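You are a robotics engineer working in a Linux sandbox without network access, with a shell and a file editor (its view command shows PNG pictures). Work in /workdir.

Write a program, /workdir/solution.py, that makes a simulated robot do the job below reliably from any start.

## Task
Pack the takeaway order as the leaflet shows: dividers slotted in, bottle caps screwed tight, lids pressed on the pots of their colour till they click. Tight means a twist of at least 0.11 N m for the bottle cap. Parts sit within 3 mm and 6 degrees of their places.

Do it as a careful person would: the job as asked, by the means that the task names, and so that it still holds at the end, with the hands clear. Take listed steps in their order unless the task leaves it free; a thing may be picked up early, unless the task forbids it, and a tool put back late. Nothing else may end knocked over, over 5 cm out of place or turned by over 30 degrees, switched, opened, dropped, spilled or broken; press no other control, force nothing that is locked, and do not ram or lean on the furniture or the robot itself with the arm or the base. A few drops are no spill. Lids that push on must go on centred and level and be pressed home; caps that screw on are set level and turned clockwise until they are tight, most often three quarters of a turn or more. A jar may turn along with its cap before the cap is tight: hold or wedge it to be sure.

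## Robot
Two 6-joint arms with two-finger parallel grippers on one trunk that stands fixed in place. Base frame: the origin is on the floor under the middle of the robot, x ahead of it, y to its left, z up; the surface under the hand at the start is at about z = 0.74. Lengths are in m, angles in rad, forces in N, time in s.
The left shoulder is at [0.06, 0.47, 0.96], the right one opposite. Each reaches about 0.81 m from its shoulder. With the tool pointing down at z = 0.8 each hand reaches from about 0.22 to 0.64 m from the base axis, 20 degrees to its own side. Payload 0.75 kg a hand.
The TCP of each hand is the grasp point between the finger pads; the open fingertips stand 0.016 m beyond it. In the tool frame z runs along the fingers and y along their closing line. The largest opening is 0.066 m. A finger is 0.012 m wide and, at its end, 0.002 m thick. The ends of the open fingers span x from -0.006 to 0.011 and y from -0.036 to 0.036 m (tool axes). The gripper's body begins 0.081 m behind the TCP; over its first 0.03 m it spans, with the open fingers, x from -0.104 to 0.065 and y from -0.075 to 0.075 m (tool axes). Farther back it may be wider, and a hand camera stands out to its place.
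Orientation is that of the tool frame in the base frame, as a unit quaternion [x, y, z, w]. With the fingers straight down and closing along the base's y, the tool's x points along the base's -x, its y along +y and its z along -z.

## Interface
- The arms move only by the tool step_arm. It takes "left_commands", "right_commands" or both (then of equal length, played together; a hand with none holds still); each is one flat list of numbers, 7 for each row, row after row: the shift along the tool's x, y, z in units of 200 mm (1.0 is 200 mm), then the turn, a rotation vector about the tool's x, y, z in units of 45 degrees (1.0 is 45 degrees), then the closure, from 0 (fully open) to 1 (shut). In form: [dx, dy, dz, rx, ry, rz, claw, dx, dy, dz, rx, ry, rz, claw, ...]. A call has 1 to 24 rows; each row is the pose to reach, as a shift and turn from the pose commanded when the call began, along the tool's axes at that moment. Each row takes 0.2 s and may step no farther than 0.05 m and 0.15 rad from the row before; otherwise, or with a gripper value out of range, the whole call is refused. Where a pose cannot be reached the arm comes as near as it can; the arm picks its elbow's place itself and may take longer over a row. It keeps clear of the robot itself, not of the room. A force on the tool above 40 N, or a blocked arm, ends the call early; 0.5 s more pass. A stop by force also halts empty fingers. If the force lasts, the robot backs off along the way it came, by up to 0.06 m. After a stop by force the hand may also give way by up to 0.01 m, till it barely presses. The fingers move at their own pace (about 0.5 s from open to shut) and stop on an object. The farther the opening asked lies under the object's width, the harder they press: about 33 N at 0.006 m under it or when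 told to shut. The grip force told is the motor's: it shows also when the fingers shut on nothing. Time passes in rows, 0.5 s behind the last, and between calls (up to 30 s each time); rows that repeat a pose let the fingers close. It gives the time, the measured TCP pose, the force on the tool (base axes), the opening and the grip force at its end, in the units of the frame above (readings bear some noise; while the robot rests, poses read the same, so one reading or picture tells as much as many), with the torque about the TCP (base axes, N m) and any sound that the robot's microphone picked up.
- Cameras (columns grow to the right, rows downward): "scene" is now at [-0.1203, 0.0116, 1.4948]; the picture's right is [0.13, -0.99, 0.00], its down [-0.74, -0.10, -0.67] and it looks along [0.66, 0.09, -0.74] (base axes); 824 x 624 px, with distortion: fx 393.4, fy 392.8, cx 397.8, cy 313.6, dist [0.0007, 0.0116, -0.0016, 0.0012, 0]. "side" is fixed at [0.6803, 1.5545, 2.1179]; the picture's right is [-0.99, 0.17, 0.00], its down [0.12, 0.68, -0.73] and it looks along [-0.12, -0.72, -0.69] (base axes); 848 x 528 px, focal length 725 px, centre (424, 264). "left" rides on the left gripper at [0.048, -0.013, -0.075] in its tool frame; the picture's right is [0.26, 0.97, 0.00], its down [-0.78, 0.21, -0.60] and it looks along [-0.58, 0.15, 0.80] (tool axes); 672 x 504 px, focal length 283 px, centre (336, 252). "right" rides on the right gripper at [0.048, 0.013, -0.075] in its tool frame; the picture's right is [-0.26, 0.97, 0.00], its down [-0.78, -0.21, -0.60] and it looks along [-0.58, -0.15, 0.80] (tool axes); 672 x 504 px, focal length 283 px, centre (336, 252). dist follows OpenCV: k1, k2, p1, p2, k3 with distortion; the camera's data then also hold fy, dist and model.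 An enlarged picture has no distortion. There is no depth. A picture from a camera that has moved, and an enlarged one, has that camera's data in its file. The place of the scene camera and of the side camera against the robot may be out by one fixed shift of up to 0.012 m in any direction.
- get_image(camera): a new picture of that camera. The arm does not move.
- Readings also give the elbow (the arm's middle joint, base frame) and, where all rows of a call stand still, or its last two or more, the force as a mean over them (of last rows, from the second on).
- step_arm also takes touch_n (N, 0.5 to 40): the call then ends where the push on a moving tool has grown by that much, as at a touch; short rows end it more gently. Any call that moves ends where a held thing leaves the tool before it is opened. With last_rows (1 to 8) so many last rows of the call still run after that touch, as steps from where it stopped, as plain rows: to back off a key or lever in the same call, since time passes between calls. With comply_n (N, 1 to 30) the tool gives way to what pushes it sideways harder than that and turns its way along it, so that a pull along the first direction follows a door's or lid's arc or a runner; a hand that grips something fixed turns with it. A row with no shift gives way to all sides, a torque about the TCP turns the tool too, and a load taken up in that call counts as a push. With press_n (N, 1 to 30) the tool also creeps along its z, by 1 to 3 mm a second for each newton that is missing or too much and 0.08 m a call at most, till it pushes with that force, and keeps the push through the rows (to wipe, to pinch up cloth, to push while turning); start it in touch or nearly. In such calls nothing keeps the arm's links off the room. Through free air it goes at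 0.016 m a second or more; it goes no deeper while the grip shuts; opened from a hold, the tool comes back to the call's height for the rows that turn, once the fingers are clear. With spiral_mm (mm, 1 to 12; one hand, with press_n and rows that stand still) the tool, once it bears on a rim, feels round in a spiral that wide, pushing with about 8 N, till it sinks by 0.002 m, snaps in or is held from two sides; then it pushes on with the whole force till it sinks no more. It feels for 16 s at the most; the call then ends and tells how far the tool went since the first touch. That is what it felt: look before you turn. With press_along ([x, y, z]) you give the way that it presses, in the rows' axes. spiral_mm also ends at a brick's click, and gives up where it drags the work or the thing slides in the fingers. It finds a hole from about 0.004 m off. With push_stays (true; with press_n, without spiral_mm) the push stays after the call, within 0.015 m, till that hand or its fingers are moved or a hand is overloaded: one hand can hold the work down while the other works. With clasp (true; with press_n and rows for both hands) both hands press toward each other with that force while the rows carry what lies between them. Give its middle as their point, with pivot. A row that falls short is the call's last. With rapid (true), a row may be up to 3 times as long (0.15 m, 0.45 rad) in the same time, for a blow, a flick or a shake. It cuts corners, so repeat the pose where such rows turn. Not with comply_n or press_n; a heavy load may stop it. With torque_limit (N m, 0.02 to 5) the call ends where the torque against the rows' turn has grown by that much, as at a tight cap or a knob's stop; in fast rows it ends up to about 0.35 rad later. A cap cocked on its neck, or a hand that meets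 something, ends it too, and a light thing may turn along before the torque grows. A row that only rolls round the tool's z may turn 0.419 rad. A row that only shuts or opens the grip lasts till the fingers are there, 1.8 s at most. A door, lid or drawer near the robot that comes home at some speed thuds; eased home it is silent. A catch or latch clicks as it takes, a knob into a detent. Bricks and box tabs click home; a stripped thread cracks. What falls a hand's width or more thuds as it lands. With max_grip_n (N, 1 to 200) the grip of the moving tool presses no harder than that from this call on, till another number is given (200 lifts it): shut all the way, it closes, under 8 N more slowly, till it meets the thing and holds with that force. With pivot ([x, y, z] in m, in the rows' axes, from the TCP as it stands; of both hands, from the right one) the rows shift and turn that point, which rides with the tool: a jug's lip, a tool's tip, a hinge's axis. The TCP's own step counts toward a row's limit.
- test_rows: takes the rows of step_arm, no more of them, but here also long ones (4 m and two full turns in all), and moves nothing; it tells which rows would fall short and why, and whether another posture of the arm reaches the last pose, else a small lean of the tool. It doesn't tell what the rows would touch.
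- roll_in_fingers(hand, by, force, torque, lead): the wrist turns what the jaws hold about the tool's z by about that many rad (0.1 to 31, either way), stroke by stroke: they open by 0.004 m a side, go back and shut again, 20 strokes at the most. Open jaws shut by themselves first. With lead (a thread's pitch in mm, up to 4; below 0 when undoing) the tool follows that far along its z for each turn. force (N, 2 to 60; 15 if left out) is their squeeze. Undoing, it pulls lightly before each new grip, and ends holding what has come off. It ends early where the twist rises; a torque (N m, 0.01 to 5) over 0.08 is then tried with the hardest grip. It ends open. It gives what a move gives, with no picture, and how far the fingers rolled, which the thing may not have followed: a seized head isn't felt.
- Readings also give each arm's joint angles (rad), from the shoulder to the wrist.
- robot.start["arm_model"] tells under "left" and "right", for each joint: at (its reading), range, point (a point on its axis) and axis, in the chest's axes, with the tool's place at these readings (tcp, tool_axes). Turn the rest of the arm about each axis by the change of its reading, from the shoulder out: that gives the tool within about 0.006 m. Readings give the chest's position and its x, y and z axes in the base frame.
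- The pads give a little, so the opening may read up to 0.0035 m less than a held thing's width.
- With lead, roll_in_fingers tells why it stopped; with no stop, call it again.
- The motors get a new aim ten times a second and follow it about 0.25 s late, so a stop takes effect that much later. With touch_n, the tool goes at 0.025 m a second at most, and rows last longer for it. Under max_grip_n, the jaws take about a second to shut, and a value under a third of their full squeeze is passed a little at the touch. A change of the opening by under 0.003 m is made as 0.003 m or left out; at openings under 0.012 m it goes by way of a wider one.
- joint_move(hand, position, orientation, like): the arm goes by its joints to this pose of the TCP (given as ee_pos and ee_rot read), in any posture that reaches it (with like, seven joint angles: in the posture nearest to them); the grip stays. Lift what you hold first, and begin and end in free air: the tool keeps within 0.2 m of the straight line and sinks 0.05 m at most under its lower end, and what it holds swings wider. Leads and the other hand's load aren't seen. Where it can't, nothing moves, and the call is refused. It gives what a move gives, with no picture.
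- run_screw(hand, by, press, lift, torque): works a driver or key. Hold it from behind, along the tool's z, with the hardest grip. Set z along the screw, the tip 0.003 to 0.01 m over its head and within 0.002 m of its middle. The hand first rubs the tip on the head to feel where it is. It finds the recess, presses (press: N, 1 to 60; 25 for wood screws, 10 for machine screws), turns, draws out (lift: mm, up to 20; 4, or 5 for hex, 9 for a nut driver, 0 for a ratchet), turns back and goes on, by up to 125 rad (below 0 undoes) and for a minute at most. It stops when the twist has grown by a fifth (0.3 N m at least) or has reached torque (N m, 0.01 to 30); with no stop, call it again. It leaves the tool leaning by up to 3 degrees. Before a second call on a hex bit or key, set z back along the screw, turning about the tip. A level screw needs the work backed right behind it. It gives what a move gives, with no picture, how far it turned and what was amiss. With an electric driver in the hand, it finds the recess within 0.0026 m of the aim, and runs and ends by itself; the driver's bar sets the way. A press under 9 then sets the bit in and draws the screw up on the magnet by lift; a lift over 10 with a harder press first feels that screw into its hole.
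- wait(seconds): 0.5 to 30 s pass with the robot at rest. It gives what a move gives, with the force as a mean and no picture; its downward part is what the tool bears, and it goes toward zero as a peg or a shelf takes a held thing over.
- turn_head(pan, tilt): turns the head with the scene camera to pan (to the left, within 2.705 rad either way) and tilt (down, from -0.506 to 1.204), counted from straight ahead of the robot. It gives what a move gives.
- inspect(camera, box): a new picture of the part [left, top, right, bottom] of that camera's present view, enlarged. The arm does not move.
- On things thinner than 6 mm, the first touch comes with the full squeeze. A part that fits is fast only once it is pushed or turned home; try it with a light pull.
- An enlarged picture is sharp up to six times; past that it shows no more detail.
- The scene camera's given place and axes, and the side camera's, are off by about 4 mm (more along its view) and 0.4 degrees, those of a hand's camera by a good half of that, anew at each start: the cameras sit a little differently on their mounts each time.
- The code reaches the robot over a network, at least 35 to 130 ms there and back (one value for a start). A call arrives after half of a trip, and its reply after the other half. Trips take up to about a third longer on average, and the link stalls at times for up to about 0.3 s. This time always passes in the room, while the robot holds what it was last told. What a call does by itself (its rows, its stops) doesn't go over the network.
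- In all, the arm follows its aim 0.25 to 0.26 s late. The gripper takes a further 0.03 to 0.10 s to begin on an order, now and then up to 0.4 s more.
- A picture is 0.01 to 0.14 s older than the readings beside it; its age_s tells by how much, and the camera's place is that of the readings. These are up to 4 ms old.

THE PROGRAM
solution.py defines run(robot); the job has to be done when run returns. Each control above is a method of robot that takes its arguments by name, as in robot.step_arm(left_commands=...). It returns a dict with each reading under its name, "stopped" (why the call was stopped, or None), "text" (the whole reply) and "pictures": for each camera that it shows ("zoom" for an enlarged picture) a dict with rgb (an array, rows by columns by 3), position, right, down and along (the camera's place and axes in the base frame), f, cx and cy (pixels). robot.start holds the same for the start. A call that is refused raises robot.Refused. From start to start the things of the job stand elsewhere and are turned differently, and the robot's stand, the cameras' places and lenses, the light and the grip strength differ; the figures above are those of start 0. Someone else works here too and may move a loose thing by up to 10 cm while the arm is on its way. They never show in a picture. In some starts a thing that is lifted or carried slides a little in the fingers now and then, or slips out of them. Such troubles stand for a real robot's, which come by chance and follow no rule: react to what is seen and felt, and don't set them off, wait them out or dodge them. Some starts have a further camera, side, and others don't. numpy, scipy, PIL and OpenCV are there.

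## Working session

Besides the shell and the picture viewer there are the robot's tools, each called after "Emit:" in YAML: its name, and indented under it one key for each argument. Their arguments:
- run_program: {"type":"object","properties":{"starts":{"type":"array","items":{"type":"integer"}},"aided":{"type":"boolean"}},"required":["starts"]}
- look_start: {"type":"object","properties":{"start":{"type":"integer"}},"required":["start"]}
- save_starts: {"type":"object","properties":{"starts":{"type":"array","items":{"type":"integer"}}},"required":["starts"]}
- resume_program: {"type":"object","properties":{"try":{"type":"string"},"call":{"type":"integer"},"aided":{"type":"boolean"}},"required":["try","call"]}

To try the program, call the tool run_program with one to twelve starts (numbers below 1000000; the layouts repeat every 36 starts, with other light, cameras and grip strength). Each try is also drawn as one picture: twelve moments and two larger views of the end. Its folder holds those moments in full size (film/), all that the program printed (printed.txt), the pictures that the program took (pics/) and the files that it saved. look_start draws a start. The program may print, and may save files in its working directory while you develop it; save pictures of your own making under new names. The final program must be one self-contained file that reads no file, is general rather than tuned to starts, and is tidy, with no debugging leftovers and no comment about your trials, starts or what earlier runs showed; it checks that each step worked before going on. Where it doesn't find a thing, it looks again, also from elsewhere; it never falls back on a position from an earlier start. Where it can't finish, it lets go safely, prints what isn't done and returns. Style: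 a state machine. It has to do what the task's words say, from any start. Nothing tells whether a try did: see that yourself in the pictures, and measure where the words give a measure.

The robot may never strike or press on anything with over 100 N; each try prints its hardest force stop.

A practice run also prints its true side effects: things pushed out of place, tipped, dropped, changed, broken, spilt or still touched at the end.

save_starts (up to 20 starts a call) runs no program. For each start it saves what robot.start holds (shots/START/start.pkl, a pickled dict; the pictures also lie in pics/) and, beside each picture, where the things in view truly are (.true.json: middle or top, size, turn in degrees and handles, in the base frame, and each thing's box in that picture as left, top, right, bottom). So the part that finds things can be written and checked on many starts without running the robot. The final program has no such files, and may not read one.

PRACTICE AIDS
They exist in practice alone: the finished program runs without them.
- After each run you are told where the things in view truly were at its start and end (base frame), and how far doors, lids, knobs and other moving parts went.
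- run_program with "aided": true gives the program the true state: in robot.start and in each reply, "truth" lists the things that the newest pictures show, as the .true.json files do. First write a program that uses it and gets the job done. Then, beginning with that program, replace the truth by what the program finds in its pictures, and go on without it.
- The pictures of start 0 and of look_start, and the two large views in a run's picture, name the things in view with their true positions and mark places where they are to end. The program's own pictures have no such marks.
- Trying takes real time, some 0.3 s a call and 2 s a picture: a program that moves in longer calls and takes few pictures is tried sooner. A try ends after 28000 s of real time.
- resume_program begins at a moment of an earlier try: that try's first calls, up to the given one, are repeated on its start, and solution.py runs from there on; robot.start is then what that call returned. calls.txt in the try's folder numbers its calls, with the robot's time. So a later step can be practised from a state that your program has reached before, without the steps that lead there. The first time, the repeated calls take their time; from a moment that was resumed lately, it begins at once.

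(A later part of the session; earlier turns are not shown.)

Emit:
run_program:
  starts: [2,3,4,5,6,8,10,11,12,14,15,16]
  aided: true

```text
start 2: the program ran to its end; ended at 251 s after 222 calls; force stops 1, the hardest at 40 N; side effects: none; picture: runs/022_start2/film.png
truly, at the start (base frame, m): takeaway carrier middle [0.395, 0.096, 0.757], turned 152.0 degrees; long divider middle [0.316, -0.21, 0.766], turned -89.0 degrees; short divider middle [0.236, -0.211, 0.766], turned -89.0 degrees; short divider middle [0.276, -0.211, 0.766], turned -89.0 degrees; ayran bottle middle [0.391, 0.339, 0.8], turned -87.0 degrees; ayran bottle middle [0.538, 0.324, 0.8], turned 34.0 degrees; ayran bottle middle [0.284, 0.336, 0.8], turned 139.0 degrees; relish pot middle [0.591, -0.3, 0.766], turned 13.0 degrees; mustard pot middle [0.623, -0.175, 0.766], turned -179.0 degrees; herb dip pot middle [0.511, -0.205, 0.766], turned -105.0 degrees; wrapped toast middle [0.414, 0.526, 0.78], turned 67.0 degrees; wrapped toast middle [0.324, 0.26, 0.78], turned -174.0 degrees; bottle cap middle [0.643, 0.416, 0.747], turned -56.0 degrees; bottle cap middle [0.456, 0.419, 0.747], turned 87.0 degrees; bottle cap middle [0.268, 0.433, 0.747], turned -77.0 degrees; red pot lid middle [0.419, -0.219, 0.745], turned -89.0 degrees
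truly, at the end (base frame, m): takeaway carrier middle [0.367, 0.043, 0.757], turned 159.0 degrees; long divider middle [0.367, 0.043, 0.762], turned -21.0 degrees; short divider middle [0.408, -0.299, 0.759], turned -150.0 degrees; short divider middle [0.397, 0.031, 0.762], turned -111.0 degrees; ayran bottle middle [0.391, 0.339, 0.8], turned -87.0 degrees; ayran bottle middle [0.538, 0.324, 0.8], turned 34.0 degrees; ayran bottle middle [0.284, 0.336, 0.8], turned 139.0 degrees; relish pot middle [0.591, -0.3, 0.766], turned 13.0 degrees; mustard pot middle [0.623, -0.175, 0.766], turned -179.0 degrees; herb dip pot middle [0.511, -0.205, 0.766], turned -105.0 degrees; wrapped toast middle [0.414, 0.526, 0.78], turned 67.0 degrees; wrapped toast middle [0.324, 0.26, 0.78], turned -174.0 degrees; bottle cap middle [0.643, 0.416, 0.747], turned -56.0 degrees; bottle cap middle [0.456, 0.419, 0.747], turned 87.0 degrees; bottle cap middle [0.268, 0.433, 0.747], turned -77.0 degrees; red pot lid middle [0.419, -0.219, 0.745], turned -89.0 degrees
set: the carrier is not where it was
set: stopped in row 2 (right hand): the force on the tool passed its limit at 40 N (the readings are from after the stop); the commanded pose is now the measured one
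choose: no hand can get at the short divider
choose: no hand can get at the short divider
choose: no hand can get at the short divider
choose: no hand can get at the short divider
approach: the short divider is not where it was
approach: the short divider is not where it was
                ~~~~~~~~^^
  File "solution.py", line 1829, in step
    self.state = getattr(self, self.state.name.lower())()
                 ~~~~~~~~~~~~~~~~~~~~~~~~~~~~~~~~~~~~~~^^
  File "solution.py", line 2041, in search
    self.look_over([(arm.camera, None), (world.scene, TABLE_VIEWS[2 + (arm.side > 0)])])
    ~~~~~~~~~~~~~~^^^^^^^^^^^^^^^^^^^^^^^^^^^^^^^^^^^^^^^^^^^^^^^^^^^^^^^^^^^^^^^^^^^^^^
  File "solution.py", line 1898, in look_over
    self.world.look(camera, region)
    ~~~~~~~~~~~~~~~^^^^^^^^^^^^^^^^
  File "solution.py", line 2355, in logged_look
    return _look(w,camera,around,**kw)
  File "solution.py", line 1227, in look
    self.search(view, camera, thing)
    ~~~~~~~~~~~^^^^^^^^^^^^^^^^^^^^^
  File "solution.py", line 1236, in search
    verdict = np.int8(np.any([view.shows(colour, scale) for colour in {t.shape.colour for t in coloured}], 0))
                              ~~~~~~~~~~^^^^^^^^^^^^^^^
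  File "solution.py", line 342, in shows
    return {'blue': blue,
           ~~~~~~~~~~~~~~
    ...<6 lines>...
            'toast': ((r - g > 0.06) & (light > 115) | (r - b > 0.05) & (light > 190)) & (r - g < 0.5) & (g - b < 0.14),
            ~~~~~~~~~~~~~~~~~~~~~~~~~~~~~~~~~~~~~~~~~~~~~~~~~~~~~~~~~~~~~~~~~~~~~~~~~~~~~~~~~~~~~~~~~~~~~~~~~~~~~~~~~~~~
            'paper': (light > 165) | (np.maximum(np.abs(r - g), np.abs(g - b)) > 0.15)}[colour]
            ~~~~~~~~~~~~~~~~~~~~~~~~~~~~~~~~~~~~~~~~~~~~~~~~~~~~~~~~~~~~~~~~~~~~~~~~~~~^^^^^^^^
KeyError: 'board'

true lr0.0 sr64.8 sr0.5 tt187.2/y-63/z-3 tt300.4/y-63/z-3 be241.8/z-3 be265.9/z-3 be291.2/z-3 cp340.1/z-116 cp354.2/z-116 cp369.3/z-116 rt448.0/z-3 yt326.9/z-3 gt216.3/z-3 rd283.7/z-48
calls 222 clock 250.7 done 1

start 3: the program ran to its end; ended at 197 s after 185 calls; force stops 1, the hardest at 40 N; side effects: to short is still touched; picture: runs/022_start3/film.png
truly, at the start (base frame, m): takeaway carrier middle [0.498, 0.028, 0.757], turned -90.0 degrees; long divider middle [0.332, -0.189, 0.766], turned -98.0 degrees; short divider middle [0.253, -0.178, 0.766], turned -98.0 degrees; short divider middle [0.293, -0.183, 0.766], turned -98.0 degrees; ayran bottle middle [0.499, 0.389, 0.8], turned -86.0 degrees; ayran bottle middle [0.42, 0.488, 0.8], turned 65.0 degrees; ayran bottle middle [0.386, 0.347, 0.8], turned -77.0 degrees; relish pot middle [0.478, -0.338, 0.766], turned -89.0 degrees; mustard pot middle [0.529, -0.22, 0.766], turned 69.0 degrees; herb dip pot middle [0.347, -0.438, 0.766], turned -1.0 degrees; wrapped toast middle [0.284, 0.335, 0.78], turned 86.0 degrees; wrapped toast middle [0.646, 0.464, 0.78], turned 51.0 degrees; bottle cap middle [0.376, 0.173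, 0.747], turned -108.0 degrees; bottle cap middle [0.357, 0.033, 0.747], turned 96.0 degrees; bottle cap middle [0.244, 0.528, 0.747], turned 62.0 degrees; red pot lid middle [0.425, -0.259, 0.745], turned -79.0 degrees
truly, at the end (base frame, m): takeaway carrier middle [0.474, 0.041, 0.757], turned -86.0 degrees; long divider middle [0.474, 0.042, 0.762], turned 94.0 degrees; short divider middle [0.416, 0.466, 0.917], turned 48.0 degrees; short divider middle [0.293, -0.183, 0.766], turned -98.0 degrees; ayran bottle middle [0.499, 0.389, 0.8], turned -86.0 degrees; ayran bottle middle [0.42, 0.488, 0.8], turned 65.0 degrees; ayran bottle middle [0.386, 0.347, 0.8], turned -77.0 degrees; relish pot middle [0.478, -0.338, 0.766], turned -89.0 degrees; mustard pot middle [0.529, -0.22, 0.766], turned 69.0 degrees; herb dip pot middle [0.347, -0.438, 0.766], turned -1.0 degrees; wrapped toast middle [0.284, 0.335, 0.78], turned 86.0 degrees; wrapped toast middle [0.646, 0.464, 0.78], turned 51.0 degrees; bottle cap middle [0.376, 0.173, 0.747], turned -108.0 degrees; bottle cap middle [0.357, 0.033, 0.747], turned 96.0 degrees; bottle cap middle [0.244, 0.528, 0.747], turned 62.0 degrees; red pot lid middle [0.425, -0.259, 0.745], turned -79.0 degrees
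set: the carrier is not where it was
set: stopped in row 5 (left hand): the force on the tool passed its limit at 40 N (the readings are from after the stop); the commanded pose is now the measured one
choose: no hand can get at the short divider
choose: no hand can get at the short divider
choose: no hand can get at the short divider
choose: no hand can get at the short divider
choose: no hand can get at the short divider
choose: no hand can get at the short divider
choose: no hand can get at the short divider
true lr1.0 sr312.6/y78/z4 sr265.1/y78/z4 tt254.0/y82/z-3 tt456.0/y82/z-3 be265.5/z-3 be326.7/z-3 be389.2/z-3 cp141.6/z-116 cp149.8/z-116 cp163.3/z-116 rt443.5/z-3 yt273.1/z-3 gt423.6/z-3 rd362.8/z-48
calls 185 clock 176.9 done 1

start 4: the program ran to its end; ended at 158 s after 161 calls; force stops 1, the hardest at 40 N; side effects: to short is still touched; picture: runs/022_start4/film.png
truly, at the start (base frame, m): takeaway carrier middle [0.499, 0.131, 0.757], turned -83.0 degrees; long divider middle [0.382, -0.182, 0.766], turned -96.0 degrees; short divider middle [0.303, -0.173, 0.766], turned -96.0 degrees; short divider middle [0.343, -0.177, 0.766], turned -96.0 degrees; ayran bottle middle [0.536, 0.322, 0.8], turned 87.0 degrees; ayran bottle middle [0.632, 0.129, 0.8], turned 152.0 degrees; ayran bottle middle [0.535, 0.619, 0.8], turned 164.0 degrees; relish pot middle [0.636, -0.406, 0.766], turned 121.0 degrees; mustard pot middle [0.579, -0.082, 0.766], turned 173.0 degrees; herb dip pot middle [0.519, -0.258, 0.766], turned -66.0 degrees; wrapped toast middle [0.352, 0.332, 0.78], turned -161.0 degrees; wrapped toast middle [0.388, 0.513, 0.78], turned -139.0 degrees; bottle cap middle [0.391, 0.426, 0.747], turned 90.0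 degrees; bottle cap middle [0.374, 0.257, 0.747], turned 126.0 degrees; bottle cap middle [0.296, 0.453, 0.747], turned 166.0 degrees; red pot lid middle [0.366, -0.027, 0.745], turned 9.0 degrees
truly, at the end (base frame, m): takeaway carrier middle [0.506, 0.124, 0.757], turned -84.0 degrees; long divider middle [0.506, 0.124, 0.762], turned -84.0 degrees; short divider middle [0.404, 0.454, 0.911], turned 39.0 degrees; short divider middle [0.342, -0.177, 0.766], turned -96.0 degrees; ayran bottle middle [0.536, 0.322, 0.8], turned 87.0 degrees; ayran bottle middle [0.632, 0.129, 0.8], turned 152.0 degrees; ayran bottle middle [0.535, 0.619, 0.8], turned 164.0 degrees; relish pot middle [0.636, -0.406, 0.766], turned 121.0 degrees; mustard pot middle [0.579, -0.082, 0.766], turned 173.0 degrees; herb dip pot middle [0.519, -0.258, 0.766], turned -66.0 degrees; wrapped toast middle [0.352, 0.332, 0.78], turned -161.0 degrees; wrapped toast middle [0.388, 0.513, 0.78], turned -139.0 degrees; bottle cap middle [0.391, 0.426, 0.747], turned 90.0 degrees; bottle cap middle [0.374, 0.257, 0.747], turned 126.0 degrees; bottle cap middle [0.296, 0.453, 0.747], turned 166.0 degrees; red pot lid middle [0.366, -0.027, 0.745], turned 9.0 degrees
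set: stopped in row 5 (left hand): the force on the tool passed its limit at 40 N (the readings are from after the stop); the commanded pose is now the measured one
carry: the short divider does not show in the fingers
choose: no hand can get at the short divider
choose: no hand can get at the short divider
choose: no hand can get at the short divider
choose: no hand can get at the short divider
choose: no hand can get at the short divider
choose: no hand can get at the short divider
choose: no hand can get at the short divider
true lr0.0/t3 sr313.6/y33/t42/z112 sr316.6/y78/z4 tt168.8/y13/z-3 tt364.5/y13/z-3 be118.6/z-3 be93.7/z-3 be109.3/z-3 cp170.4/z-116 cp209.3/z-116 cp258.9/z-116 rt615.0/z-3 yt228.3/z-3 gt316.3/z-3 rd235.0/z-48
calls 161 clock 139.5 done 1

start 5: the program ran to its end; ended at 140 s after 137 calls; force stops 0; side effects: to short is still touched; picture: runs/022_start5/film.png
truly, at the start (base frame, m): takeaway carrier middle [0.368, 0.169, 0.757], turned 15.0 degrees; long divider middle [0.314, -0.222, 0.766], turned -97.0 degrees; short divider middle [0.234, -0.213, 0.766], turned -97.0 degrees; short divider middle [0.274, -0.217, 0.766], turned -97.0 degrees; ayran bottle middle [0.528, 0.333, 0.8], turned 36.0 degrees; ayran bottle middle [0.362, 0.598, 0.8], turned -150.0 degrees; ayran bottle middle [0.588, 0.137, 0.8], turned -47.0 degrees; relish pot middle [0.509, -0.21, 0.766], turned 21.0 degrees; mustard pot middle [0.55, -0.028, 0.766], turned -10.0 degrees; herb dip pot middle [0.339, -0.396, 0.766], turned 95.0 degrees; wrapped toast middle [0.306, 0.358, 0.78], turned -81.0 degrees; wrapped toast middle [0.643, 0.392, 0.78], turned -155.0 degrees; bottle cap middle [0.467, 0.467, 0.747], turned -122.0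 degrees; bottle cap middle [0.392, 0.467, 0.747], turned 150.0 degrees; bottle cap middle [0.56, 0.544, 0.747], turned -142.0 degrees; red pot lid middle [0.26, -0.038, 0.745], turned 162.0 degrees
truly, at the end (base frame, m): takeaway carrier middle [0.369, 0.162, 0.757], turned 14.0 degrees; long divider middle [0.369, 0.162, 0.762], turned -166.0 degrees; short divider middle [0.401, 0.167, 0.79], turned -77.0 degrees; short divider middle [0.274, -0.217, 0.766], turned -96.0 degrees; ayran bottle middle [0.528, 0.333, 0.8], turned 36.0 degrees; ayran bottle middle [0.362, 0.598, 0.8], turned -150.0 degrees; ayran bottle middle [0.588, 0.137, 0.8], turned -47.0 degrees; relish pot middle [0.509, -0.21, 0.766], turned 21.0 degrees; mustard pot middle [0.55, -0.028, 0.766], turned -10.0 degrees; herb dip pot middle [0.339, -0.396, 0.766], turned 95.0 degrees; wrapped toast middle [0.306, 0.358, 0.78], turned -81.0 degrees; wrapped toast middle [0.643, 0.392, 0.78], turned -155.0 degrees; bottle cap middle [0.467, 0.467, 0.747], turned -122.0 degrees; bottle cap middle [0.392, 0.467, 0.747], turned 150.0 degrees; bottle cap middle [0.56, 0.544, 0.747], turned -142.0 degrees; red pot lid middle [0.26, -0.038, 0.745], turned 162.0 degrees
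set: the short divider does not go in
survey: there is no free way
survey: there is no free way
survey: there is no free way
survey: there is no free way
survey: there is no free way
survey: there is no free way
survey: there is no free way
survey: there is no free way
true lr0.0/t3 sr64.8/t3/z25 sr2.9/t3/z25 tt229.9/y-5/z-3 tt243.5/y-5/z-3 be277.4/z-3 be217.5/z-3 be161.5/z-3 cp304.1/z-116 cp275.2/z-116 cp259.7/z-116 rt378.9/z-3 yt234.7/z-3 gt551.5/z-3 rd161.9/z-48
calls 137 clock 139.7 done 1

start 6: the program ran to its end; ended at 175 s after 176 calls; force stops 1, the hardest at 47 N; side effects: to short is still touched; picture: runs/022_start6/film.png
truly, at the start (base frame, m): takeaway carrier middle [0.433, -0.006, 0.757], turned -86.0 degrees; long divider middle [0.328, -0.281, 0.766], turned -88.0 degrees; short divider middle [0.248, -0.285, 0.766], turned -88.0 degrees; short divider middle [0.288, -0.283, 0.766], turned -88.0 degrees; ayran bottle middle [0.533, 0.249, 0.8], turned -108.0 degrees; ayran bottle middle [0.594, 0.148, 0.8], turned 123.0 degrees; ayran bottle middle [0.708, 0.345, 0.8], turned 41.0 degrees; relish pot middle [0.419, -0.339, 0.766], turned -151.0 degrees; mustard pot middle [0.581, -0.148, 0.766], turned -45.0 degrees; herb dip pot middle [0.457, -0.228, 0.766], turned 101.0 degrees; wrapped toast middle [0.384, 0.274, 0.78], turned 180.0 degrees; wrapped toast middle [0.413, 0.429, 0.78], turned 159.0 degrees; bottle cap middle [0.37, 0.175, 0.747], turned 83.0 degrees; bottle cap middle [0.308, -0.016, 0.747], turned -79.0 degrees; bottle cap middle [0.309, 0.122, 0.747], turned 29.0 degrees; red pot lid middle [0.307, -0.084, 0.745], turned -2.0 degrees
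truly, at the end (base frame, m): takeaway carrier middle [0.428, 0.001, 0.757], turned -86.0 degrees; long divider middle [0.429, 0.001, 0.769], turned -86.0 degrees; short divider middle [0.415, -0.474, 0.908], turned -49.0 degrees; short divider middle [0.287, -0.283, 0.766], turned -88.0 degrees; ayran bottle middle [0.533, 0.249, 0.8], turned -108.0 degrees; ayran bottle middle [0.594, 0.148, 0.8], turned 123.0 degrees; ayran bottle middle [0.708, 0.345, 0.8], turned 41.0 degrees; relish pot middle [0.419, -0.339, 0.766], turned -151.0 degrees; mustard pot middle [0.581, -0.148, 0.766], turned -45.0 degrees; herb dip pot middle [0.457, -0.228, 0.766], turned 101.0 degrees; wrapped toast middle [0.384, 0.274, 0.78], turned 180.0 degrees; wrapped toast middle [0.413, 0.429, 0.78], turned 159.0 degrees; bottle cap middle [0.37, 0.175, 0.747], turned 83.0 degrees; bottle cap middle [0.308, -0.016, 0.747], turned -79.0 degrees; bottle cap middle [0.309, 0.122, 0.747], turned 29.0 degrees; red pot lid middle [0.307, -0.084, 0.745], turned -2.0 degrees
set: stopped in row 2 (right hand): the force on the tool passed its limit at 47 N (the readings are from after the stop); the commanded pose is now the measured one
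carry: there is no free way
carry: there is no free way
carry: there is no free way
carry: there is no free way
carry: there is no free way
carry: there is no free way
carry: there is no free way
carry: there is no free way
true lr1.0/t5 sr345.5/y88/z4 sr289.5/y88/z4 tt160.3/y-4/z-3 tt393.2/y-4/z-3 be159.6/z-3 be197.0/z-3 be246.1/z-3 cp137.1/z-116 cp153.6/z-116 cp163.4/z-116 rt403.5/z-3 yt236.5/z-3 gt171.6/z-3 rd169.8/z-48
calls 176 clock 143.2 done 0

start 8: the program ran to its end; ended at 341 s after 277 calls; force stops 1, the hardest at 40 N; side effects: none; picture: runs/022_start8/film.png
truly, at the start (base frame, m): takeaway carrier middle [0.484, 0.068, 0.757], turned 15.0 degrees; long divider middle [0.459, -0.156, 0.766], turned -72.0 degrees; short divider middle [0.383, -0.181, 0.766], turned -72.0 degrees; short divider middle [0.421, -0.168, 0.766], turned -72.0 degrees; ayran bottle middle [0.616, 0.314, 0.8], turned -104.0 degrees; ayran bottle middle [0.524, 0.486, 0.8], turned -141.0 degrees; ayran bottle middle [0.608, 0.225, 0.8], turned -154.0 degrees; relish pot middle [0.611, -0.45, 0.766], turned -180.0 degrees; mustard pot middle [0.761, -0.364, 0.766], turned -131.0 degrees; herb dip pot middle [0.627, -0.196, 0.766], turned 173.0 degrees; wrapped toast middle [0.373, 0.333, 0.78], turned -27.0 degrees; wrapped toast middle [0.78, 0.373, 0.78], turned -112.0 degrees; bottle cap middle [0.479, 0.225, 0.747], turned -122.0 degrees; bottle cap middle [0.474, 0.406, 0.747], turned 179.0 degrees; bottle cap middle [0.485, 0.309, 0.747], turned 98.0 degrees; red pot lid middle [0.598, -0.119, 0.745], turned 179.0 degrees
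truly, at the end (base frame, m): takeaway carrier middle [0.482, 0.07, 0.757], turned 15.0 degrees; long divider middle [0.481, 0.069, 0.762], turned -164.0 degrees; short divider middle [0.45, 0.061, 0.762], turned -75.0 degrees; short divider middle [0.513, 0.078, 0.762], turned 105.0 degrees; ayran bottle middle [0.616, 0.314, 0.8], turned -104.0 degrees; ayran bottle middle [0.524, 0.486, 0.8], turned -141.0 degrees; ayran bottle middle [0.608, 0.225, 0.8], turned -154.0 degrees; relish pot middle [0.611, -0.45, 0.766], turned -180.0 degrees; mustard pot middle [0.761, -0.364, 0.766], turned -131.0 degrees; herb dip pot middle [0.627, -0.196, 0.766], turned 173.0 degrees; wrapped toast middle [0.595, 0.1, 0.783], turned 105.0 degrees; wrapped toast middle [0.797, 0.368, 0.78], turned -97.0 degrees; bottle cap middle [0.479, 0.225, 0.747], turned -122.0 degrees; bottle cap middle [0.474, 0.406, 0.747], turned 179.0 degrees; bottle cap middle [0.485, 0.309, 0.747], turned 98.0 degrees; red pot lid middle [0.598, -0.119, 0.745], turned 179.0 degrees
set: stopped in row 3 (left hand): the force on the tool passed its limit at 40 N (the readings are from after the stop); the commanded pose is now the measured one
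grip: stopped in row 3 (left hand): the held thing left the tool; the commanded pose is now the measured one
survey: the toast has left the fingers
grip: stopped in row 3 (left hand): the held thing left the tool; the commanded pose is now the measured one
survey: the toast has left the fingers
grip: stopped in row 3 (left hand): the held thing left the tool; the commanded pose is now the measured one
survey: the toast has left the fingers
grip: stopped in row 3 (left hand): the held thing left the tool; the commanded pose is now the measured one
choose: no hand can get at the toast
true lr1.4 sr0.6 sr0.8 tt0.3 tt233.9 be178.2/z-3 be220.4/z-3 be271.7/z-3 cp185.1/z-116 cp186.7/z-116 cp209.6/z-116 rt573.1/z-3 yt547.0/z-3 gt354.2/z-3 rd245.1/z-48
calls 277 clock 337.8 done 4

start 10: the program ran to its end; ended at 1369 s after 1005 calls; force stops 0; side effects: none; picture: runs/022_start10/film.png
truly, at the start (base frame, m): takeaway carrier middle [0.426, 0.134, 0.757], turned -94.0 degrees; long divider middle [0.306, -0.187, 0.766], turned -95.0 degrees; short divider middle [0.227, -0.18, 0.766], turned -95.0 degrees; short divider middle [0.267, -0.184, 0.766], turned -95.0 degrees; ayran bottle middle [0.291, 0.143, 0.8], turned -36.0 degrees; ayran bottle middle [0.628, 0.464, 0.8], turned 14.0 degrees; ayran bottle middle [0.59, 0.56, 0.8], turned -112.0 degrees; relish pot middle [0.679, -0.259, 0.766], turned -93.0 degrees; mustard pot middle [0.397, -0.102, 0.766], turned 113.0 degrees; herb dip pot middle [0.549, -0.136, 0.766], turned 146.0 degrees; wrapped toast middle [0.583, 0.346, 0.78], turned -104.0 degrees; wrapped toast middle [0.448, 0.471, 0.78], turned -12.0 degrees; bottle cap middle [0.587, 0.173, 0.747], turned 149.0 degrees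; bottle cap middle [0.249, 0.573, 0.747], turned -134.0 degrees; bottle cap middle [0.368, 0.617, 0.747], turned 12.0 degrees; red pot lid middle [0.464, -0.21, 0.745], turned -95.0 degrees
truly, at the end (base frame, m): takeaway carrier middle [0.425, 0.132, 0.757], turned -95.0 degrees; long divider middle [0.425, 0.132, 0.762], turned -95.0 degrees; short divider middle [0.429, 0.165, 0.762], turned 174.0 degrees; short divider middle [0.422, 0.1, 0.762], turned -7.0 degrees; ayran bottle middle [0.4, 0.2, 0.803], turned 173.0 degrees; ayran bottle middle [0.394, 0.136, 0.803], turned 153.0 degrees; ayran bottle middle [0.386, 0.071, 0.803], turned 56.0 degrees; relish pot middle [0.451, 0.064, 0.769], turned 55.0 degrees; mustard pot middle [0.457, 0.13, 0.769], turned 30.0 degrees; herb dip pot middle [0.463, 0.194, 0.769], turned 159.0 degrees; wrapped toast middle [0.436, 0.249, 0.783], turned 175.0 degrees; wrapped toast middle [0.415, 0.015, 0.783], turned -5.0 degrees; bottle cap middle [0.4, 0.2, 0.859], turned -177.0 degrees; bottle cap middle [0.386, 0.071, 0.859], turned -176.0 degrees; bottle cap middle [0.394, 0.136, 0.859], turned -61.0 degrees; red pot lid middle [0.451, 0.064, 0.793], turned 94.0 degrees
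carry: the bottle does not show in the fingers
approach: the cap is not where it was
The order is packed.
true lr0.0 sr0.4/y-2 sr1.3 tt0.5 tt0.9 be1.3 be1.8 be1.8 cp1.3/z-5 cp1.8/z-5 cp1.8/z-5 rt0.8 yt0.9 gt0.1 rd0.8
calls 1005 clock 1366.5 done 17

start 11: the program ran to its end; ended at 1454 s after 1047 calls; force stops 0; side effects: none; picture: runs/022_start11/film.png
truly, at the start (base frame, m): takeaway carrier middle [0.396, -0.01, 0.757], turned -91.0 degrees; long divider middle [0.339, -0.298, 0.766], turned -87.0 degrees; short divider middle [0.259, -0.303, 0.766], turned -87.0 degrees; short divider middle [0.299, -0.3, 0.766], turned -87.0 degrees; ayran bottle middle [0.509, 0.255, 0.8], turned -121.0 degrees; ayran bottle middle [0.647, 0.355, 0.8], turned 122.0 degrees; ayran bottle middle [0.436, 0.379, 0.8], turned 16.0 degrees; relish pot middle [0.43, -0.218, 0.766], turned -153.0 degrees; mustard pot middle [0.561, -0.148, 0.766], turned 122.0 degrees; herb dip pot middle [0.686, -0.36, 0.766], turned 113.0 degrees; wrapped toast middle [0.325, 0.243, 0.78], turned 141.0 degrees; wrapped toast middle [0.571, 0.12, 0.78], turned 81.0 degrees; bottle cap middle [0.267, 0.052, 0.747], turned -64.0 degrees; bottle cap middle [0.235, 0.474, 0.747], turned -26.0 degrees; bottle cap middle [0.297, 0.331, 0.747], turned 147.0 degrees; red pot lid middle [0.258, -0.159, 0.745], turned -106.0 degrees
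truly, at the end (base frame, m): takeaway carrier middle [0.397, -0.007, 0.757], turned -92.0 degrees; long divider middle [0.397, -0.007, 0.762], turned -92.0 degrees; short divider middle [0.399, 0.025, 0.762], turned -179.0 degrees; short divider middle [0.397, -0.039, 0.762], turned 178.0 degrees; ayran bottle middle [0.432, 0.057, 0.803], turned -172.0 degrees; ayran bottle middle [0.428, -0.074, 0.803], turned 18.0 degrees; ayran bottle middle [0.43, -0.008, 0.803], turned 28.0 degrees; relish pot middle [0.367, 0.059, 0.769], turned -132.0 degrees; mustard pot middle [0.366, -0.007, 0.769], turned 147.0 degrees; herb dip pot middle [0.363, -0.072, 0.769], turned 56.0 degrees; wrapped toast middle [0.402, 0.11, 0.783], turned 178.0 degrees; wrapped toast middle [0.394, -0.125, 0.783], turned -2.0 degrees; bottle cap middle [0.43, -0.008, 0.859], turned 121.0 degrees; bottle cap middle [0.432, 0.057, 0.859], turned -171.0 degrees; bottle cap middle [0.428, -0.074, 0.859], turned 36.0 degrees; red pot lid middle [0.367, 0.059, 0.793], turned 178.0 degrees
set: the short divider does not go in
approach: the cap is not where it was
The order is packed.
true lr0.0 sr1.0/y3 sr1.2 tt0.9 tt1.5 be0.3 be0.5 be1.2 cp0.3/z-5 cp0.5/z-5 cp1.2/z-5 rt0.2 yt1.9 gt1.4 rd0.2
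calls 1047 clock 1451.2 done 17

start 12: the program ran to its end; ended at 1158 s after 830 calls; force stops 0; side effects: none; picture: runs/022_start12/film.png
truly, at the start (base frame, m): takeaway carrier middle [0.437, 0.011, 0.757], turned -143.0 degrees; long divider middle [0.284, -0.291, 0.766], turned -100.0 degrees; short divider middle [0.205, -0.276, 0.766], turned -100.0 degrees; short divider middle [0.245, -0.283, 0.766], turned -100.0 degrees; ayran bottle middle [0.4, 0.304, 0.8], turned -113.0 degrees; ayran bottle middle [0.216, 0.405, 0.8], turned 73.0 degrees; ayran bottle middle [0.489, 0.393, 0.8], turned -17.0 degrees; relish pot middle [0.468, -0.4, 0.766], turned -102.0 degrees; mustard pot middle [0.65, -0.18, 0.766], turned 30.0 degrees; herb dip pot middle [0.371, -0.447, 0.766], turned -37.0 degrees; wrapped toast middle [0.319, 0.535, 0.78], turned -29.0 degrees; wrapped toast middle [0.261, 0.324, 0.78], turned -9.0 degrees; bottle cap middle [0.244, -0.071, 0.747], turned -131.0 degrees; bottle cap middle [0.394, 0.217, 0.747], turned -4.0 degrees; bottle cap middle [0.288, 0.243, 0.747], turned -35.0 degrees; red pot lid middle [0.531, -0.199, 0.745], turned -160.0 degrees
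truly, at the end (base frame, m): takeaway carrier middle [0.439, 0.01, 0.757], turned -143.0 degrees; long divider middle [0.439, 0.01, 0.762], turned -143.0 degrees; short divider middle [0.413, -0.009, 0.762], turned 127.0 degrees; short divider middle [0.465, 0.029, 0.762], turned 129.0 degrees; ayran bottle middle [0.42, 0.035, 0.803], turned 164.0 degrees; ayran bottle middle [0.472, 0.075, 0.803], turned 62.0 degrees; ayran bottle middle [0.368, -0.004, 0.803], turned 159.0 degrees; relish pot middle [0.406, -0.056, 0.769], turned -114.0 degrees; mustard pot middle [0.459, -0.016, 0.769], turned 85.0 degrees; herb dip pot middle [0.51, 0.023, 0.769], turned 63.0 degrees; wrapped toast middle [0.532, 0.081, 0.783], turned -53.0 degrees; wrapped toast middle [0.345, -0.06, 0.783], turned -53.0 degrees; bottle cap middle [0.368, -0.004, 0.859], turned -150.0 degrees; bottle cap middle [0.472, 0.075, 0.859], turned 141.0 degrees; bottle cap middle [0.42, 0.035, 0.859], turned 139.0 degrees; red pot lid middle [0.406, -0.056, 0.793], turned -154.0 degrees
grip: stopped in row 3 (left hand): the held thing left the tool; the commanded pose is now the measured one
The order is packed.
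true lr0.0 sr0.6 sr0.6/y2 tt0.7 tt0.7 be1.0 be1.1 be0.7 cp1.0/z-5 cp1.1/z-5 cp0.7/z-5 rt1.1 yt0.4 gt0.5 rd1.1
calls 830 clock 1154.4 done 17

start 14: the program ran to its end; ended at 383 s after 300 calls; force stops 0; side effects: to bottle is still touched; to bottle does not stay where it was left; picture: runs/022_start14/film.png
truly, at the start (base frame, m): takeaway carrier middle [0.425, 0.167, 0.757], turned -90.0 degrees; long divider middle [0.311, -0.087, 0.766], turned -96.0 degrees; short divider middle [0.231, -0.079, 0.766], turned -96.0 degrees; short divider middle [0.271, -0.083, 0.766], turned -96.0 degrees; ayran bottle middle [0.575, 0.153, 0.8], turned 162.0 degrees; ayran bottle middle [0.557, 0.482, 0.8], turned -13.0 degrees; ayran bottle middle [0.448, 0.55, 0.8], turned -129.0 degrees; relish pot middle [0.68, -0.234, 0.766], turned 176.0 degrees; mustard pot middle [0.584, -0.183, 0.766], turned -123.0 degrees; herb dip pot middle [0.509, -0.053, 0.766], turned 158.0 degrees; wrapped toast middle [0.409, 0.341, 0.78], turned 178.0 degrees; wrapped toast middle [0.359, 0.438, 0.78], turned -51.0 degrees; bottle cap middle [0.266, 0.564, 0.747], turned 142.0 degrees; bottle cap middle [0.363, 0.624, 0.747], turned 1.0 degrees; bottle cap middle [0.287, 0.213, 0.747], turned 114.0 degrees; red pot lid middle [0.388, -0.13, 0.745], turned -168.0 degrees
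truly, at the end (base frame, m): takeaway carrier middle [0.428, 0.165, 0.757], turned -91.0 degrees; long divider middle [0.428, 0.165, 0.762], turned -91.0 degrees; short divider middle [0.427, 0.132, 0.762], turned -1.0 degrees; short divider middle [0.429, 0.197, 0.762], turned -1.0 degrees; ayran bottle middle [0.575, 0.153, 0.8], turned 162.0 degrees; ayran bottle middle [0.398, 0.23, 0.803], turned -73.0 degrees; ayran bottle middle [0.394, 0.099, 0.851], turned 164.0 degrees; relish pot middle [0.68, -0.234, 0.766], turned 176.0 degrees; mustard pot middle [0.584, -0.183, 0.766], turned -123.0 degrees; herb dip pot middle [0.509, -0.053, 0.766], turned 158.0 degrees; wrapped toast middle [0.426, 0.049, 0.783], turned 180.0 degrees; wrapped toast middle [0.43, 0.282, 0.783], turned -1.0 degrees; bottle cap middle [0.266, 0.564, 0.747], turned 142.0 degrees; bottle cap middle [0.363, 0.624, 0.747], turned 1.0 degrees; bottle cap middle [0.287, 0.213, 0.747], turned 114.0 degrees; red pot lid middle [0.388, -0.13, 0.745], turned -168.0 degrees
carry: the bottle does not show in the fingers
carry: the bottle does not show in the fingers
carry: the bottle does not show in the fingers
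carry: the bottle does not show in the fingers
carry: the bottle does not show in the fingers
carry: the bottle does not show in the fingers
carry: the bottle does not show in the fingers
carry: the bottle does not show in the fingers
carry: the bottle does not show in the fingers
true lr0.0 sr0.7 sr0.7 tt1.0 tt0.0 be1.6/z48 be64.5 be1.5 cp155.5/z-116 cp118.4/z-116 cp111.0/z-116 rt399.8/z-3 yt368.7/z-3 gt286.4/z-3 rd240.3/z-48
calls 300 clock 382.1 done 6

start 15: the program ran to its end; ended at 143 s after 147 calls; force stops 0; side effects: to short is still touched; picture: runs/022_start15/film.png
truly, at the start (base frame, m): takeaway carrier middle [0.476, -0.064, 0.757], turned 179.0 degrees; long divider middle [0.391, -0.296, 0.766], turned -95.0 degrees; short divider middle [0.311, -0.289, 0.766], turned -95.0 degrees; short divider middle [0.351, -0.292, 0.766], turned -95.0 degrees; ayran bottle middle [0.578, 0.365, 0.8], turned 121.0 degrees; ayran bottle middle [0.644, 0.114, 0.8], turned 126.0 degrees; ayran bottle middle [0.48, 0.324, 0.8], turned -171.0 degrees; relish pot middle [0.557, -0.402, 0.766], turned 105.0 degrees; mustard pot middle [0.566, -0.225, 0.766], turned -103.0 degrees; herb dip pot middle [0.599, -0.303, 0.766], turned -90.0 degrees; wrapped toast middle [0.342, 0.217, 0.78], turned -16.0 degrees; wrapped toast middle [0.331, 0.438, 0.78], turned 42.0 degrees; bottle cap middle [0.564, 0.236, 0.747], turned 34.0 degrees; bottle cap middle [0.604, 0.526, 0.747], turned -3.0 degrees; bottle cap middle [0.461, 0.468, 0.747], turned -37.0 degrees; red pot lid middle [0.485, -0.206, 0.745], turned -80.0 degrees
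truly, at the end (base frame, m): takeaway carrier middle [0.435, -0.099, 0.757], turned 177.0 degrees; long divider middle [0.435, -0.104, 0.769], turned -180.0 degrees; short divider middle [0.422, -0.471, 0.907], turned -133.0 degrees; short divider middle [0.349, -0.292, 0.766], turned -95.0 degrees; ayran bottle middle [0.578, 0.365, 0.8], turned 121.0 degrees; ayran bottle middle [0.644, 0.114, 0.8], turned 126.0 degrees; ayran bottle middle [0.48, 0.324, 0.8], turned -171.0 degrees; relish pot middle [0.557, -0.402, 0.766], turned 105.0 degrees; mustard pot middle [0.566, -0.225, 0.766], turned -103.0 degrees; herb dip pot middle [0.599, -0.303, 0.766], turned -90.0 degrees; wrapped toast middle [0.342, 0.217, 0.78], turned -16.0 degrees; wrapped toast middle [0.331, 0.438, 0.78], turned 42.0 degrees; bottle cap middle [0.564, 0.236, 0.747], turned 34.0 degrees; bottle cap middle [0.604, 0.526, 0.747], turned -3.0 degrees; bottle cap middle [0.461, 0.468, 0.747], turned -37.0 degrees; red pot lid middle [0.485, -0.206, 0.745], turned -80.0 degrees
set: the carrier is not where it was
choose: no hand can get at the short divider
choose: no hand can get at the short divider
choose: no hand can get at the short divider
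choose: no hand can get at the short divider
choose: no hand can get at the short divider
choose: no hand can get at the short divider
choose: no hand can get at the short divider
choose: no hand can get at the short divider
true lr5.0/y3/t5 sr201.9/y-2/z4 sr225.0/y-2/z4 tt310.8/y77/z-3 tt384.4/y77/z-3 be324.8/z-3 be274.9/z-3 be232.6/z-3 cp355.6/z-116 cp328.2/z-116 cp312.2/z-116 rt332.6/z-3 yt162.4/z-3 gt196.0/z-3 rd140.3/z-48
calls 147 clock 124.1 done 0

start 16: the program ran to its end; ended at 158 s after 150 calls; force stops 0; side effects: to short is still touched; picture: runs/022_start16/film.png
truly, at the start (base frame, m): takeaway carrier middle [0.483, 0.124, 0.757], turned 91.0 degrees; long divider middle [0.326, -0.148, 0.766], turned -93.0 degrees; short divider middle [0.246, -0.144, 0.766], turned -93.0 degrees; short divider middle [0.286, -0.146, 0.766], turned -93.0 degrees; ayran bottle middle [0.473, 0.339, 0.8], turned -91.0 degrees; ayran bottle middle [0.512, 0.589, 0.8], turned 81.0 degrees; ayran bottle middle [0.611, 0.331, 0.8], turned -176.0 degrees; relish pot middle [0.478, -0.298, 0.766], turned -101.0 degrees; mustard pot middle [0.706, -0.31, 0.766], turned -65.0 degrees; herb dip pot middle [0.595, -0.235, 0.766], turned -167.0 degrees; wrapped toast middle [0.336, 0.127, 0.78], turned 23.0 degrees; wrapped toast middle [0.277, 0.47, 0.78], turned 108.0 degrees; bottle cap middle [0.414, -0.084, 0.747], turned 156.0 degrees; bottle cap middle [0.354, 0.503, 0.747], turned -141.0 degrees; bottle cap middle [0.457, 0.483, 0.747], turned 60.0 degrees; red pot lid middle [0.514, -0.211, 0.745], turned -179.0 degrees
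truly, at the end (base frame, m): takeaway carrier middle [0.44, 0.156, 0.757], turned 88.0 degrees; long divider middle [0.44, 0.156, 0.762], turned -92.0 degrees; short divider middle [0.415, 0.471, 0.911], turned 42.0 degrees; short divider middle [0.286, -0.146, 0.766], turned -93.0 degrees; ayran bottle middle [0.473, 0.339, 0.8], turned -91.0 degrees; ayran bottle middle [0.512, 0.589, 0.8], turned 81.0 degrees; ayran bottle middle [0.611, 0.331, 0.8], turned -176.0 degrees; relish pot middle [0.478, -0.298, 0.766], turned -101.0 degrees; mustard pot middle [0.706, -0.31, 0.766], turned -65.0 degrees; herb dip pot middle [0.595, -0.235, 0.766], turned -167.0 degrees; wrapped toast middle [0.318, 0.132, 0.78], turned 32.0 degrees; wrapped toast middle [0.277, 0.47, 0.78], turned 108.0 degrees; bottle cap middle [0.414, -0.084, 0.747], turned 156.0 degrees; bottle cap middle [0.354, 0.503, 0.747], turned -141.0 degrees; bottle cap middle [0.457, 0.483, 0.747], turned 60.0 degrees; red pot lid middle [0.514, -0.211, 0.745], turned -179.0 degrees
set: the carrier is not where it was
choose: no hand can get at the short divider
choose: no hand can get at the short divider
choose: no hand can get at the short divider
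choose: no hand can get at the short divider
choose: no hand can get at the short divider
choose: no hand can get at the short divider
choose: no hand can get at the short divider
choose: no hand can get at the short divider
true lr0.0 sr283.7/y44/z149 sr309.9/y89/z4 tt189.1/y34/z-3 tt150.1/y34/z-3 be119.2/z-3 be184.1/z-3 be249.1/z-3 cp263.8/z-116 cp245.9/z-116 cp182.8/z-116 rt524.5/z-3 yt554.4/z-3 gt378.2/z-3 rd445.5/z-48
calls 150 clock 132.5 done 1
```

```bash
cd /workdir; sed -n '8,30p' /tmp/top.txt | cut -c1-110; for s in 2 3 4 5 6 15 16; do echo == $s; awk '/TROUBLE/{exit} {print}' runs/022_start$s/notes.txt | grep -v "APPROACH\|RELEASE\|SURVEY\|ARRANGE" | cut -c1-150; grep -A1 -m1 TROUBLE runs/022_start$s/notes.txt | cut -c1-150; done
```

```text
11:18:51
  PID USER      PR  NI    VIRT    RES    SHR S  %CPU  %MEM     TIME+ COMMAND
 6109 agent     39  19  478680 170836  49496 R  99.2   4.2   1:00.38 python3.13
    1 root      10 -10   66080  13720   9960 S   0.0   0.3   1:18.69 process_a+
    2 root      20   0       0      0      0 S   0.0   0.0   0:00.00 kthreadd
    3 root      20   0       0      0      0 S   0.0   0.0   0:00.00 pool_work+
    4 root       0 -20       0      0      0 I   0.0   0.0   0:00.00 kworker/R+
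11:19:52
  PID USER      PR  NI    VIRT    RES    SHR S  %CPU  %MEM     TIME+ COMMAND
 6142 agent     20   0  433124 128328  53212 R  42.4   3.1   0:05.32 python3.13
 6150 agent     20   0  446192 141464  53416 R  42.4   3.5   0:04.42 python3.13
 6162 agent     20   0  440984 136336  53516 R  42.4   3.3   0:04.03 python3.13
 6166 agent     20   0  444020 139428  53576 R  42.4   3.4   0:03.25 python3.13
 6109 agent     39  19  591072 269972  49496 R   8.5   6.6   1:55.98 python3.13
11:20:52
  PID USER      PR  NI    VIRT    RES    SHR S  %CPU  %MEM     TIME+ COMMAND
 6142 agent     20   0  447732 142272  53212 R  22.4   3.5   0:13.13 python3.13
 6211 agent     20   0  441012 136332  53508 R  22.4   3.3   0:02.76 python3.13
 6236 agent     20   0  435652 131064  53476 R  22.4   3.2   0:02.13 python3.13
 6179 agent     20   0  590304 255276  53536 R  18.0   6.3   0:09.25 python3.13
 6187 agent     20   0  474344 168772  53420 R  18.0   4.1   0:09.14 python3.13
11:21:52
  PID USER      PR  NI    VIRT    RES    SHR S  %CPU  %MEM     TIME+ COMMAND
== 2
   8   10.1 CHOOSE long divider BRING left span 0 cost 7.8 lean 43 off -48 
  19   38.3 GRIP long divider open 1.8 inhand [-1.   0.3 -1.   0.5 -0.   0.4] fit 42/53
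  26   45.4 CARRY long divider err [-0.3  0.8 40.7  0.   0.3  0. ] fit 38/49
  30   51.5 SET long divider err [ 1.5 -0.6  0.5 -0.1 -0.2 -0.1] fit 38/49
  33   53.7 CHECK long divider err [-0.1 -0.1 -0.3 -0.1 -0.1 -0. ] fit 85/97
  33   53.7 CHOOSE short divider BRING right span 0 cost 2.4 lean 22 off -16 
  42   69.7 GRIP short divider open 2.1 inhand [-1.  -0.2  0.5 -0.5  0.2 -0.4] fit 38/53
  49   77.1 CARRY short divider err [-0.2  0.8 46.   0.1  0.2 -0.2] fit 37/55
  58   86.5 SET short divider err [-0.2  0.4 -0.3  0.1  0.   0.1] fit 37/55
  61   88.6 CHECK short divider err [-0.1  0.3  0.1  0.2 -0.1  0.2] fit 89/92
  61   88.6 CHOOSE short divider BRING right span 0 cost 2.1 lean 22 off -16 
  72  101.6 GRIP short divider open 2.1 inhand [-0.9 -0.1 -0.  -0.4 -0.1 -0.2] fit 43/54
  79  108.8 CARRY short divider err [ 1.6  0.8 48.2  0.2 -0.4  0. ] fit 39/54
  99  124.8 TROUBLE
  99  124.8 SET short divider err [ -1.2 -39.8  11.9   0.4  -3.6  -4.2] fit 37/43
== 3
   8   10.0 CHOOSE long divider BRING right span 0 cost 3.7 lean 29 off 16 
  16   32.3 GRIP long divider open 1.8 inhand [ 0.5  0.1  1.4  0.2  0.2 -0.1] fit 43/43
  28   46.2 CARRY long divider err [-2.3 -1.7 38.6 -0.3 -0.8  0.3] fit 43/44
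  33   53.0 SET long divider err [ 0.4 -0.5  0.2 -0.3  0.  -0.1] fit 43/44
  36   55.7 CHECK long divider err [ 0.1 -0.   0.   0.1  0.1  0. ] fit 106/122
  36   55.7 CHOOSE short divider BRING left span 0 cost 2.7 lean 29 off -16 
  47   81.5 GRIP short divider open 2.2 inhand [-1.1 -0.  -1.7  0.   0.5  0.1] fit 45/65
  54   90.0 CARRY short divider err [ 0.7  0.1 48.5 -0.1 -0.  -0.1] fit 38/51
  96  125.4 TROUBLE
  96  125.4 SET short divider err [-0.2  9.  20.2 -0.3 -0.3 -2.9] fit 44/60
== 4
   9   11.0 CHOOSE long divider BRING left span 0 cost 11.2 lean 36 off 62 
  18   37.8 GRIP long divider open 1.9 inhand [ 2.7  0.2 -1.6  0.1  1.8  0.2] fit 50/55
  25   45.5 CARRY long divider err [ 1.9 -0.3 41.9  0.2 -1.7  0.1] fit 47/53
  43   60.6 SET long divider err [-0.3 -0.3  0.1  0.  -0.1 -0. ] fit 46/49
  46   62.9 CHECK long divider err [ 0.1 -0.1 -0.  -0.  -0.  -0.1] fit 87/96
  46   62.9 CHOOSE short divider BRING left span 0 cost 3.6 lean 29 off -22 
  58   81.6 GRIP short divider open 2.2 inhand [-1.2 -0.   1.1 -0.1  0.4 -0.1] fit 38/50
  65   89.9 CARRY short divider err [-0.   0.4 48.  -0.1 -0.  -0. ] fit 34/52
  98  119.4 TROUBLE
  98  119.4 SET short divider err [ 1.9 -4.2 12.3 -0.7 -0.7  0. ] fit 37/42
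== 5
   9   10.9 CHOOSE long divider BRING left span 0 cost 8.7 lean 36 off 62 
  21   41.8 GRIP long divider open 1.8 inhand [ 2.5  0.1 -2.5 -0.1  1.4  0.3] fit 49/54
  28   48.8 CARRY long divider err [-1.9  0.5 40.2 -0.   0.1 -0.3] fit 54/55
  34   55.6 SET long divider err [-0.4 -0.   1.1 -0.3  0.2 -0.3] fit 54/55
  37   58.1 CHECK long divider err [-0.1  0.1 -0.6 -0.4  1.3 -0.3] fit 74/92
  37   58.1 CHOOSE short divider BRING left span 0 cost 7.3 lean 29 off -40 
  49   73.2 GRIP short divider open 2.0 inhand [-0.4  0.1  0.2  0.2  0.3  0.1] fit 28/35
  56   81.4 CARRY short divider err [-1.7 -0.6 46.  -0.6 -0.1  0. ] fit 32/35
 126  131.4 TROUBLE
 126  131.4 SET short divider err [ 9.6  0.8 26.3  0.3 -1.  -0.1] fit 18/21
== 6
   8   10.4 CHOOSE long divider BRING right span 0 cost 1.1 lean 8 off -16 
  19   34.6 GRIP long divider open 1.8 inhand [-1.1  0.  -1.   0.2  0.5 -0.1] fit 37/47
  30   43.3 CARRY long divider err [-1.   0.4 38.1  0.2  0.2 -0. ] fit 24/45
  35   49.5 SET long divider err [ 1.1  0.7  1.5  0.1 -0.1 -0.1] fit 24/45
  38   52.5 CHECK long divider err [-0.1  0.1  0.1  0.2 -0.4 -0. ] fit 110/122
  38   52.5 CHOOSE green lid BRING right span 0 cost 19.1 lean 43 off 0 RELAY
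  49   66.2 GRIP green lid open 57.0 inhand [-0.3 -0.1 -1.2  0.2 -0.3 -0. ] fit 69/82
  54   74.7 CARRY green lid err [ 1.1  3.4  9.9  0.3  0.2 -0.1] fit 117/126
  56   76.6 SET green lid err [ 0.8 -1.  -0.4 -0.2 -0.3  0.2] fit 117/126
  59   80.0 CHECK green lid err [ 0.5 -0.9 -0.7  0.1  0.1  0.2] fit 128/130
  59   80.0 CHOOSE short divider BRING right span 0 cost 2.2 lean 22 off 16 
  71   94.7 GRIP short divider open 2.1 inhand [-0.4  0.1  1.5  0.2 -0.4 -0.2] fit 49/56
  78  102.8 CARRY short divider err [ 0.   0.4 47.9 -0.1  1.9 -0.1] fit 41/54
 121  134.7 TROUBLE
 121  134.7 SET short divider err [ 7.8 -9.2 45.5  3.4 -2.5  2.2] fit 81/92
== 15
   8    9.9 CHOOSE long divider BRING right span 0 cost 0.6 lean 8 off 0 
  16   32.8 GRIP long divider open 2.0 inhand [-1.3 -0.   0.8  0.   0.7 -0. ] fit 26/37
  23   40.5 CARRY long divider err [-0.3  0.4 38.9  0.  -0.3  0. ] fit 30/36
  27   45.9 SET long divider err [ 0.1 -1.  -0.2 -0.2 -0.  -0.2] fit 30/36
  30   47.8 CHECK long divider err [-0.1 -0.2 -0.   0.1 -0.1 -0. ] fit 93/101
  30   47.8 CHOOSE short divider BRING right span 0 cost 1.4 lean 8 off -22 
  46   65.7 GRIP short divider open 2.4 inhand [-0.2  0.1  1.5  0.8  0.2 -0. ] fit 32/48
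  53   72.6 CARRY short divider err [ 1.1  0.4 46.4 -0.  -0.   0.4] fit 40/48
  93  113.4 TROUBLE
  93  113.4 SET short divider err [  6.    0.9  20.1  -0.3 -18.5   1.3] fit 35/38
== 16
   9   11.9 CHOOSE long divider BRING left span 0 cost 2.9 lean 29 off -16 
  21   45.0 GRIP long divider open 2.0 inhand [ 0.9 -0.1  2.4  0.3  0.5  0.1] fit 27/44
  28   52.5 CARRY long divider err [-0.5  0.3 41.1 -0.3 -0.7  0.2] fit 22/43
  33   59.4 SET long divider err [ 0.5  1.   1.   0.2 -0.2  0.1] fit 22/43
  36   62.0 CHECK long divider err [ 0.   0.2  0.3  0.1 -0.  -0. ] fit 113/119
  36   62.0 CHOOSE short divider BRING left span 0 cost 1.6 lean 15 off -22 
  45   74.7 GRIP short divider open 2.2 inhand [-1.6 -0.2  0.8 -0.3  0.4 -0.2] fit 52/54
  52   82.9 CARRY short divider err [-1.5  2.5 44.8  0.4  0.6  0.4] fit 44/52
  96  122.1 TROUBLE
  96  122.1 SET short divider err [ 0.1  1.1 21.7  0.7 -4.   1.1] fit 41/43
```

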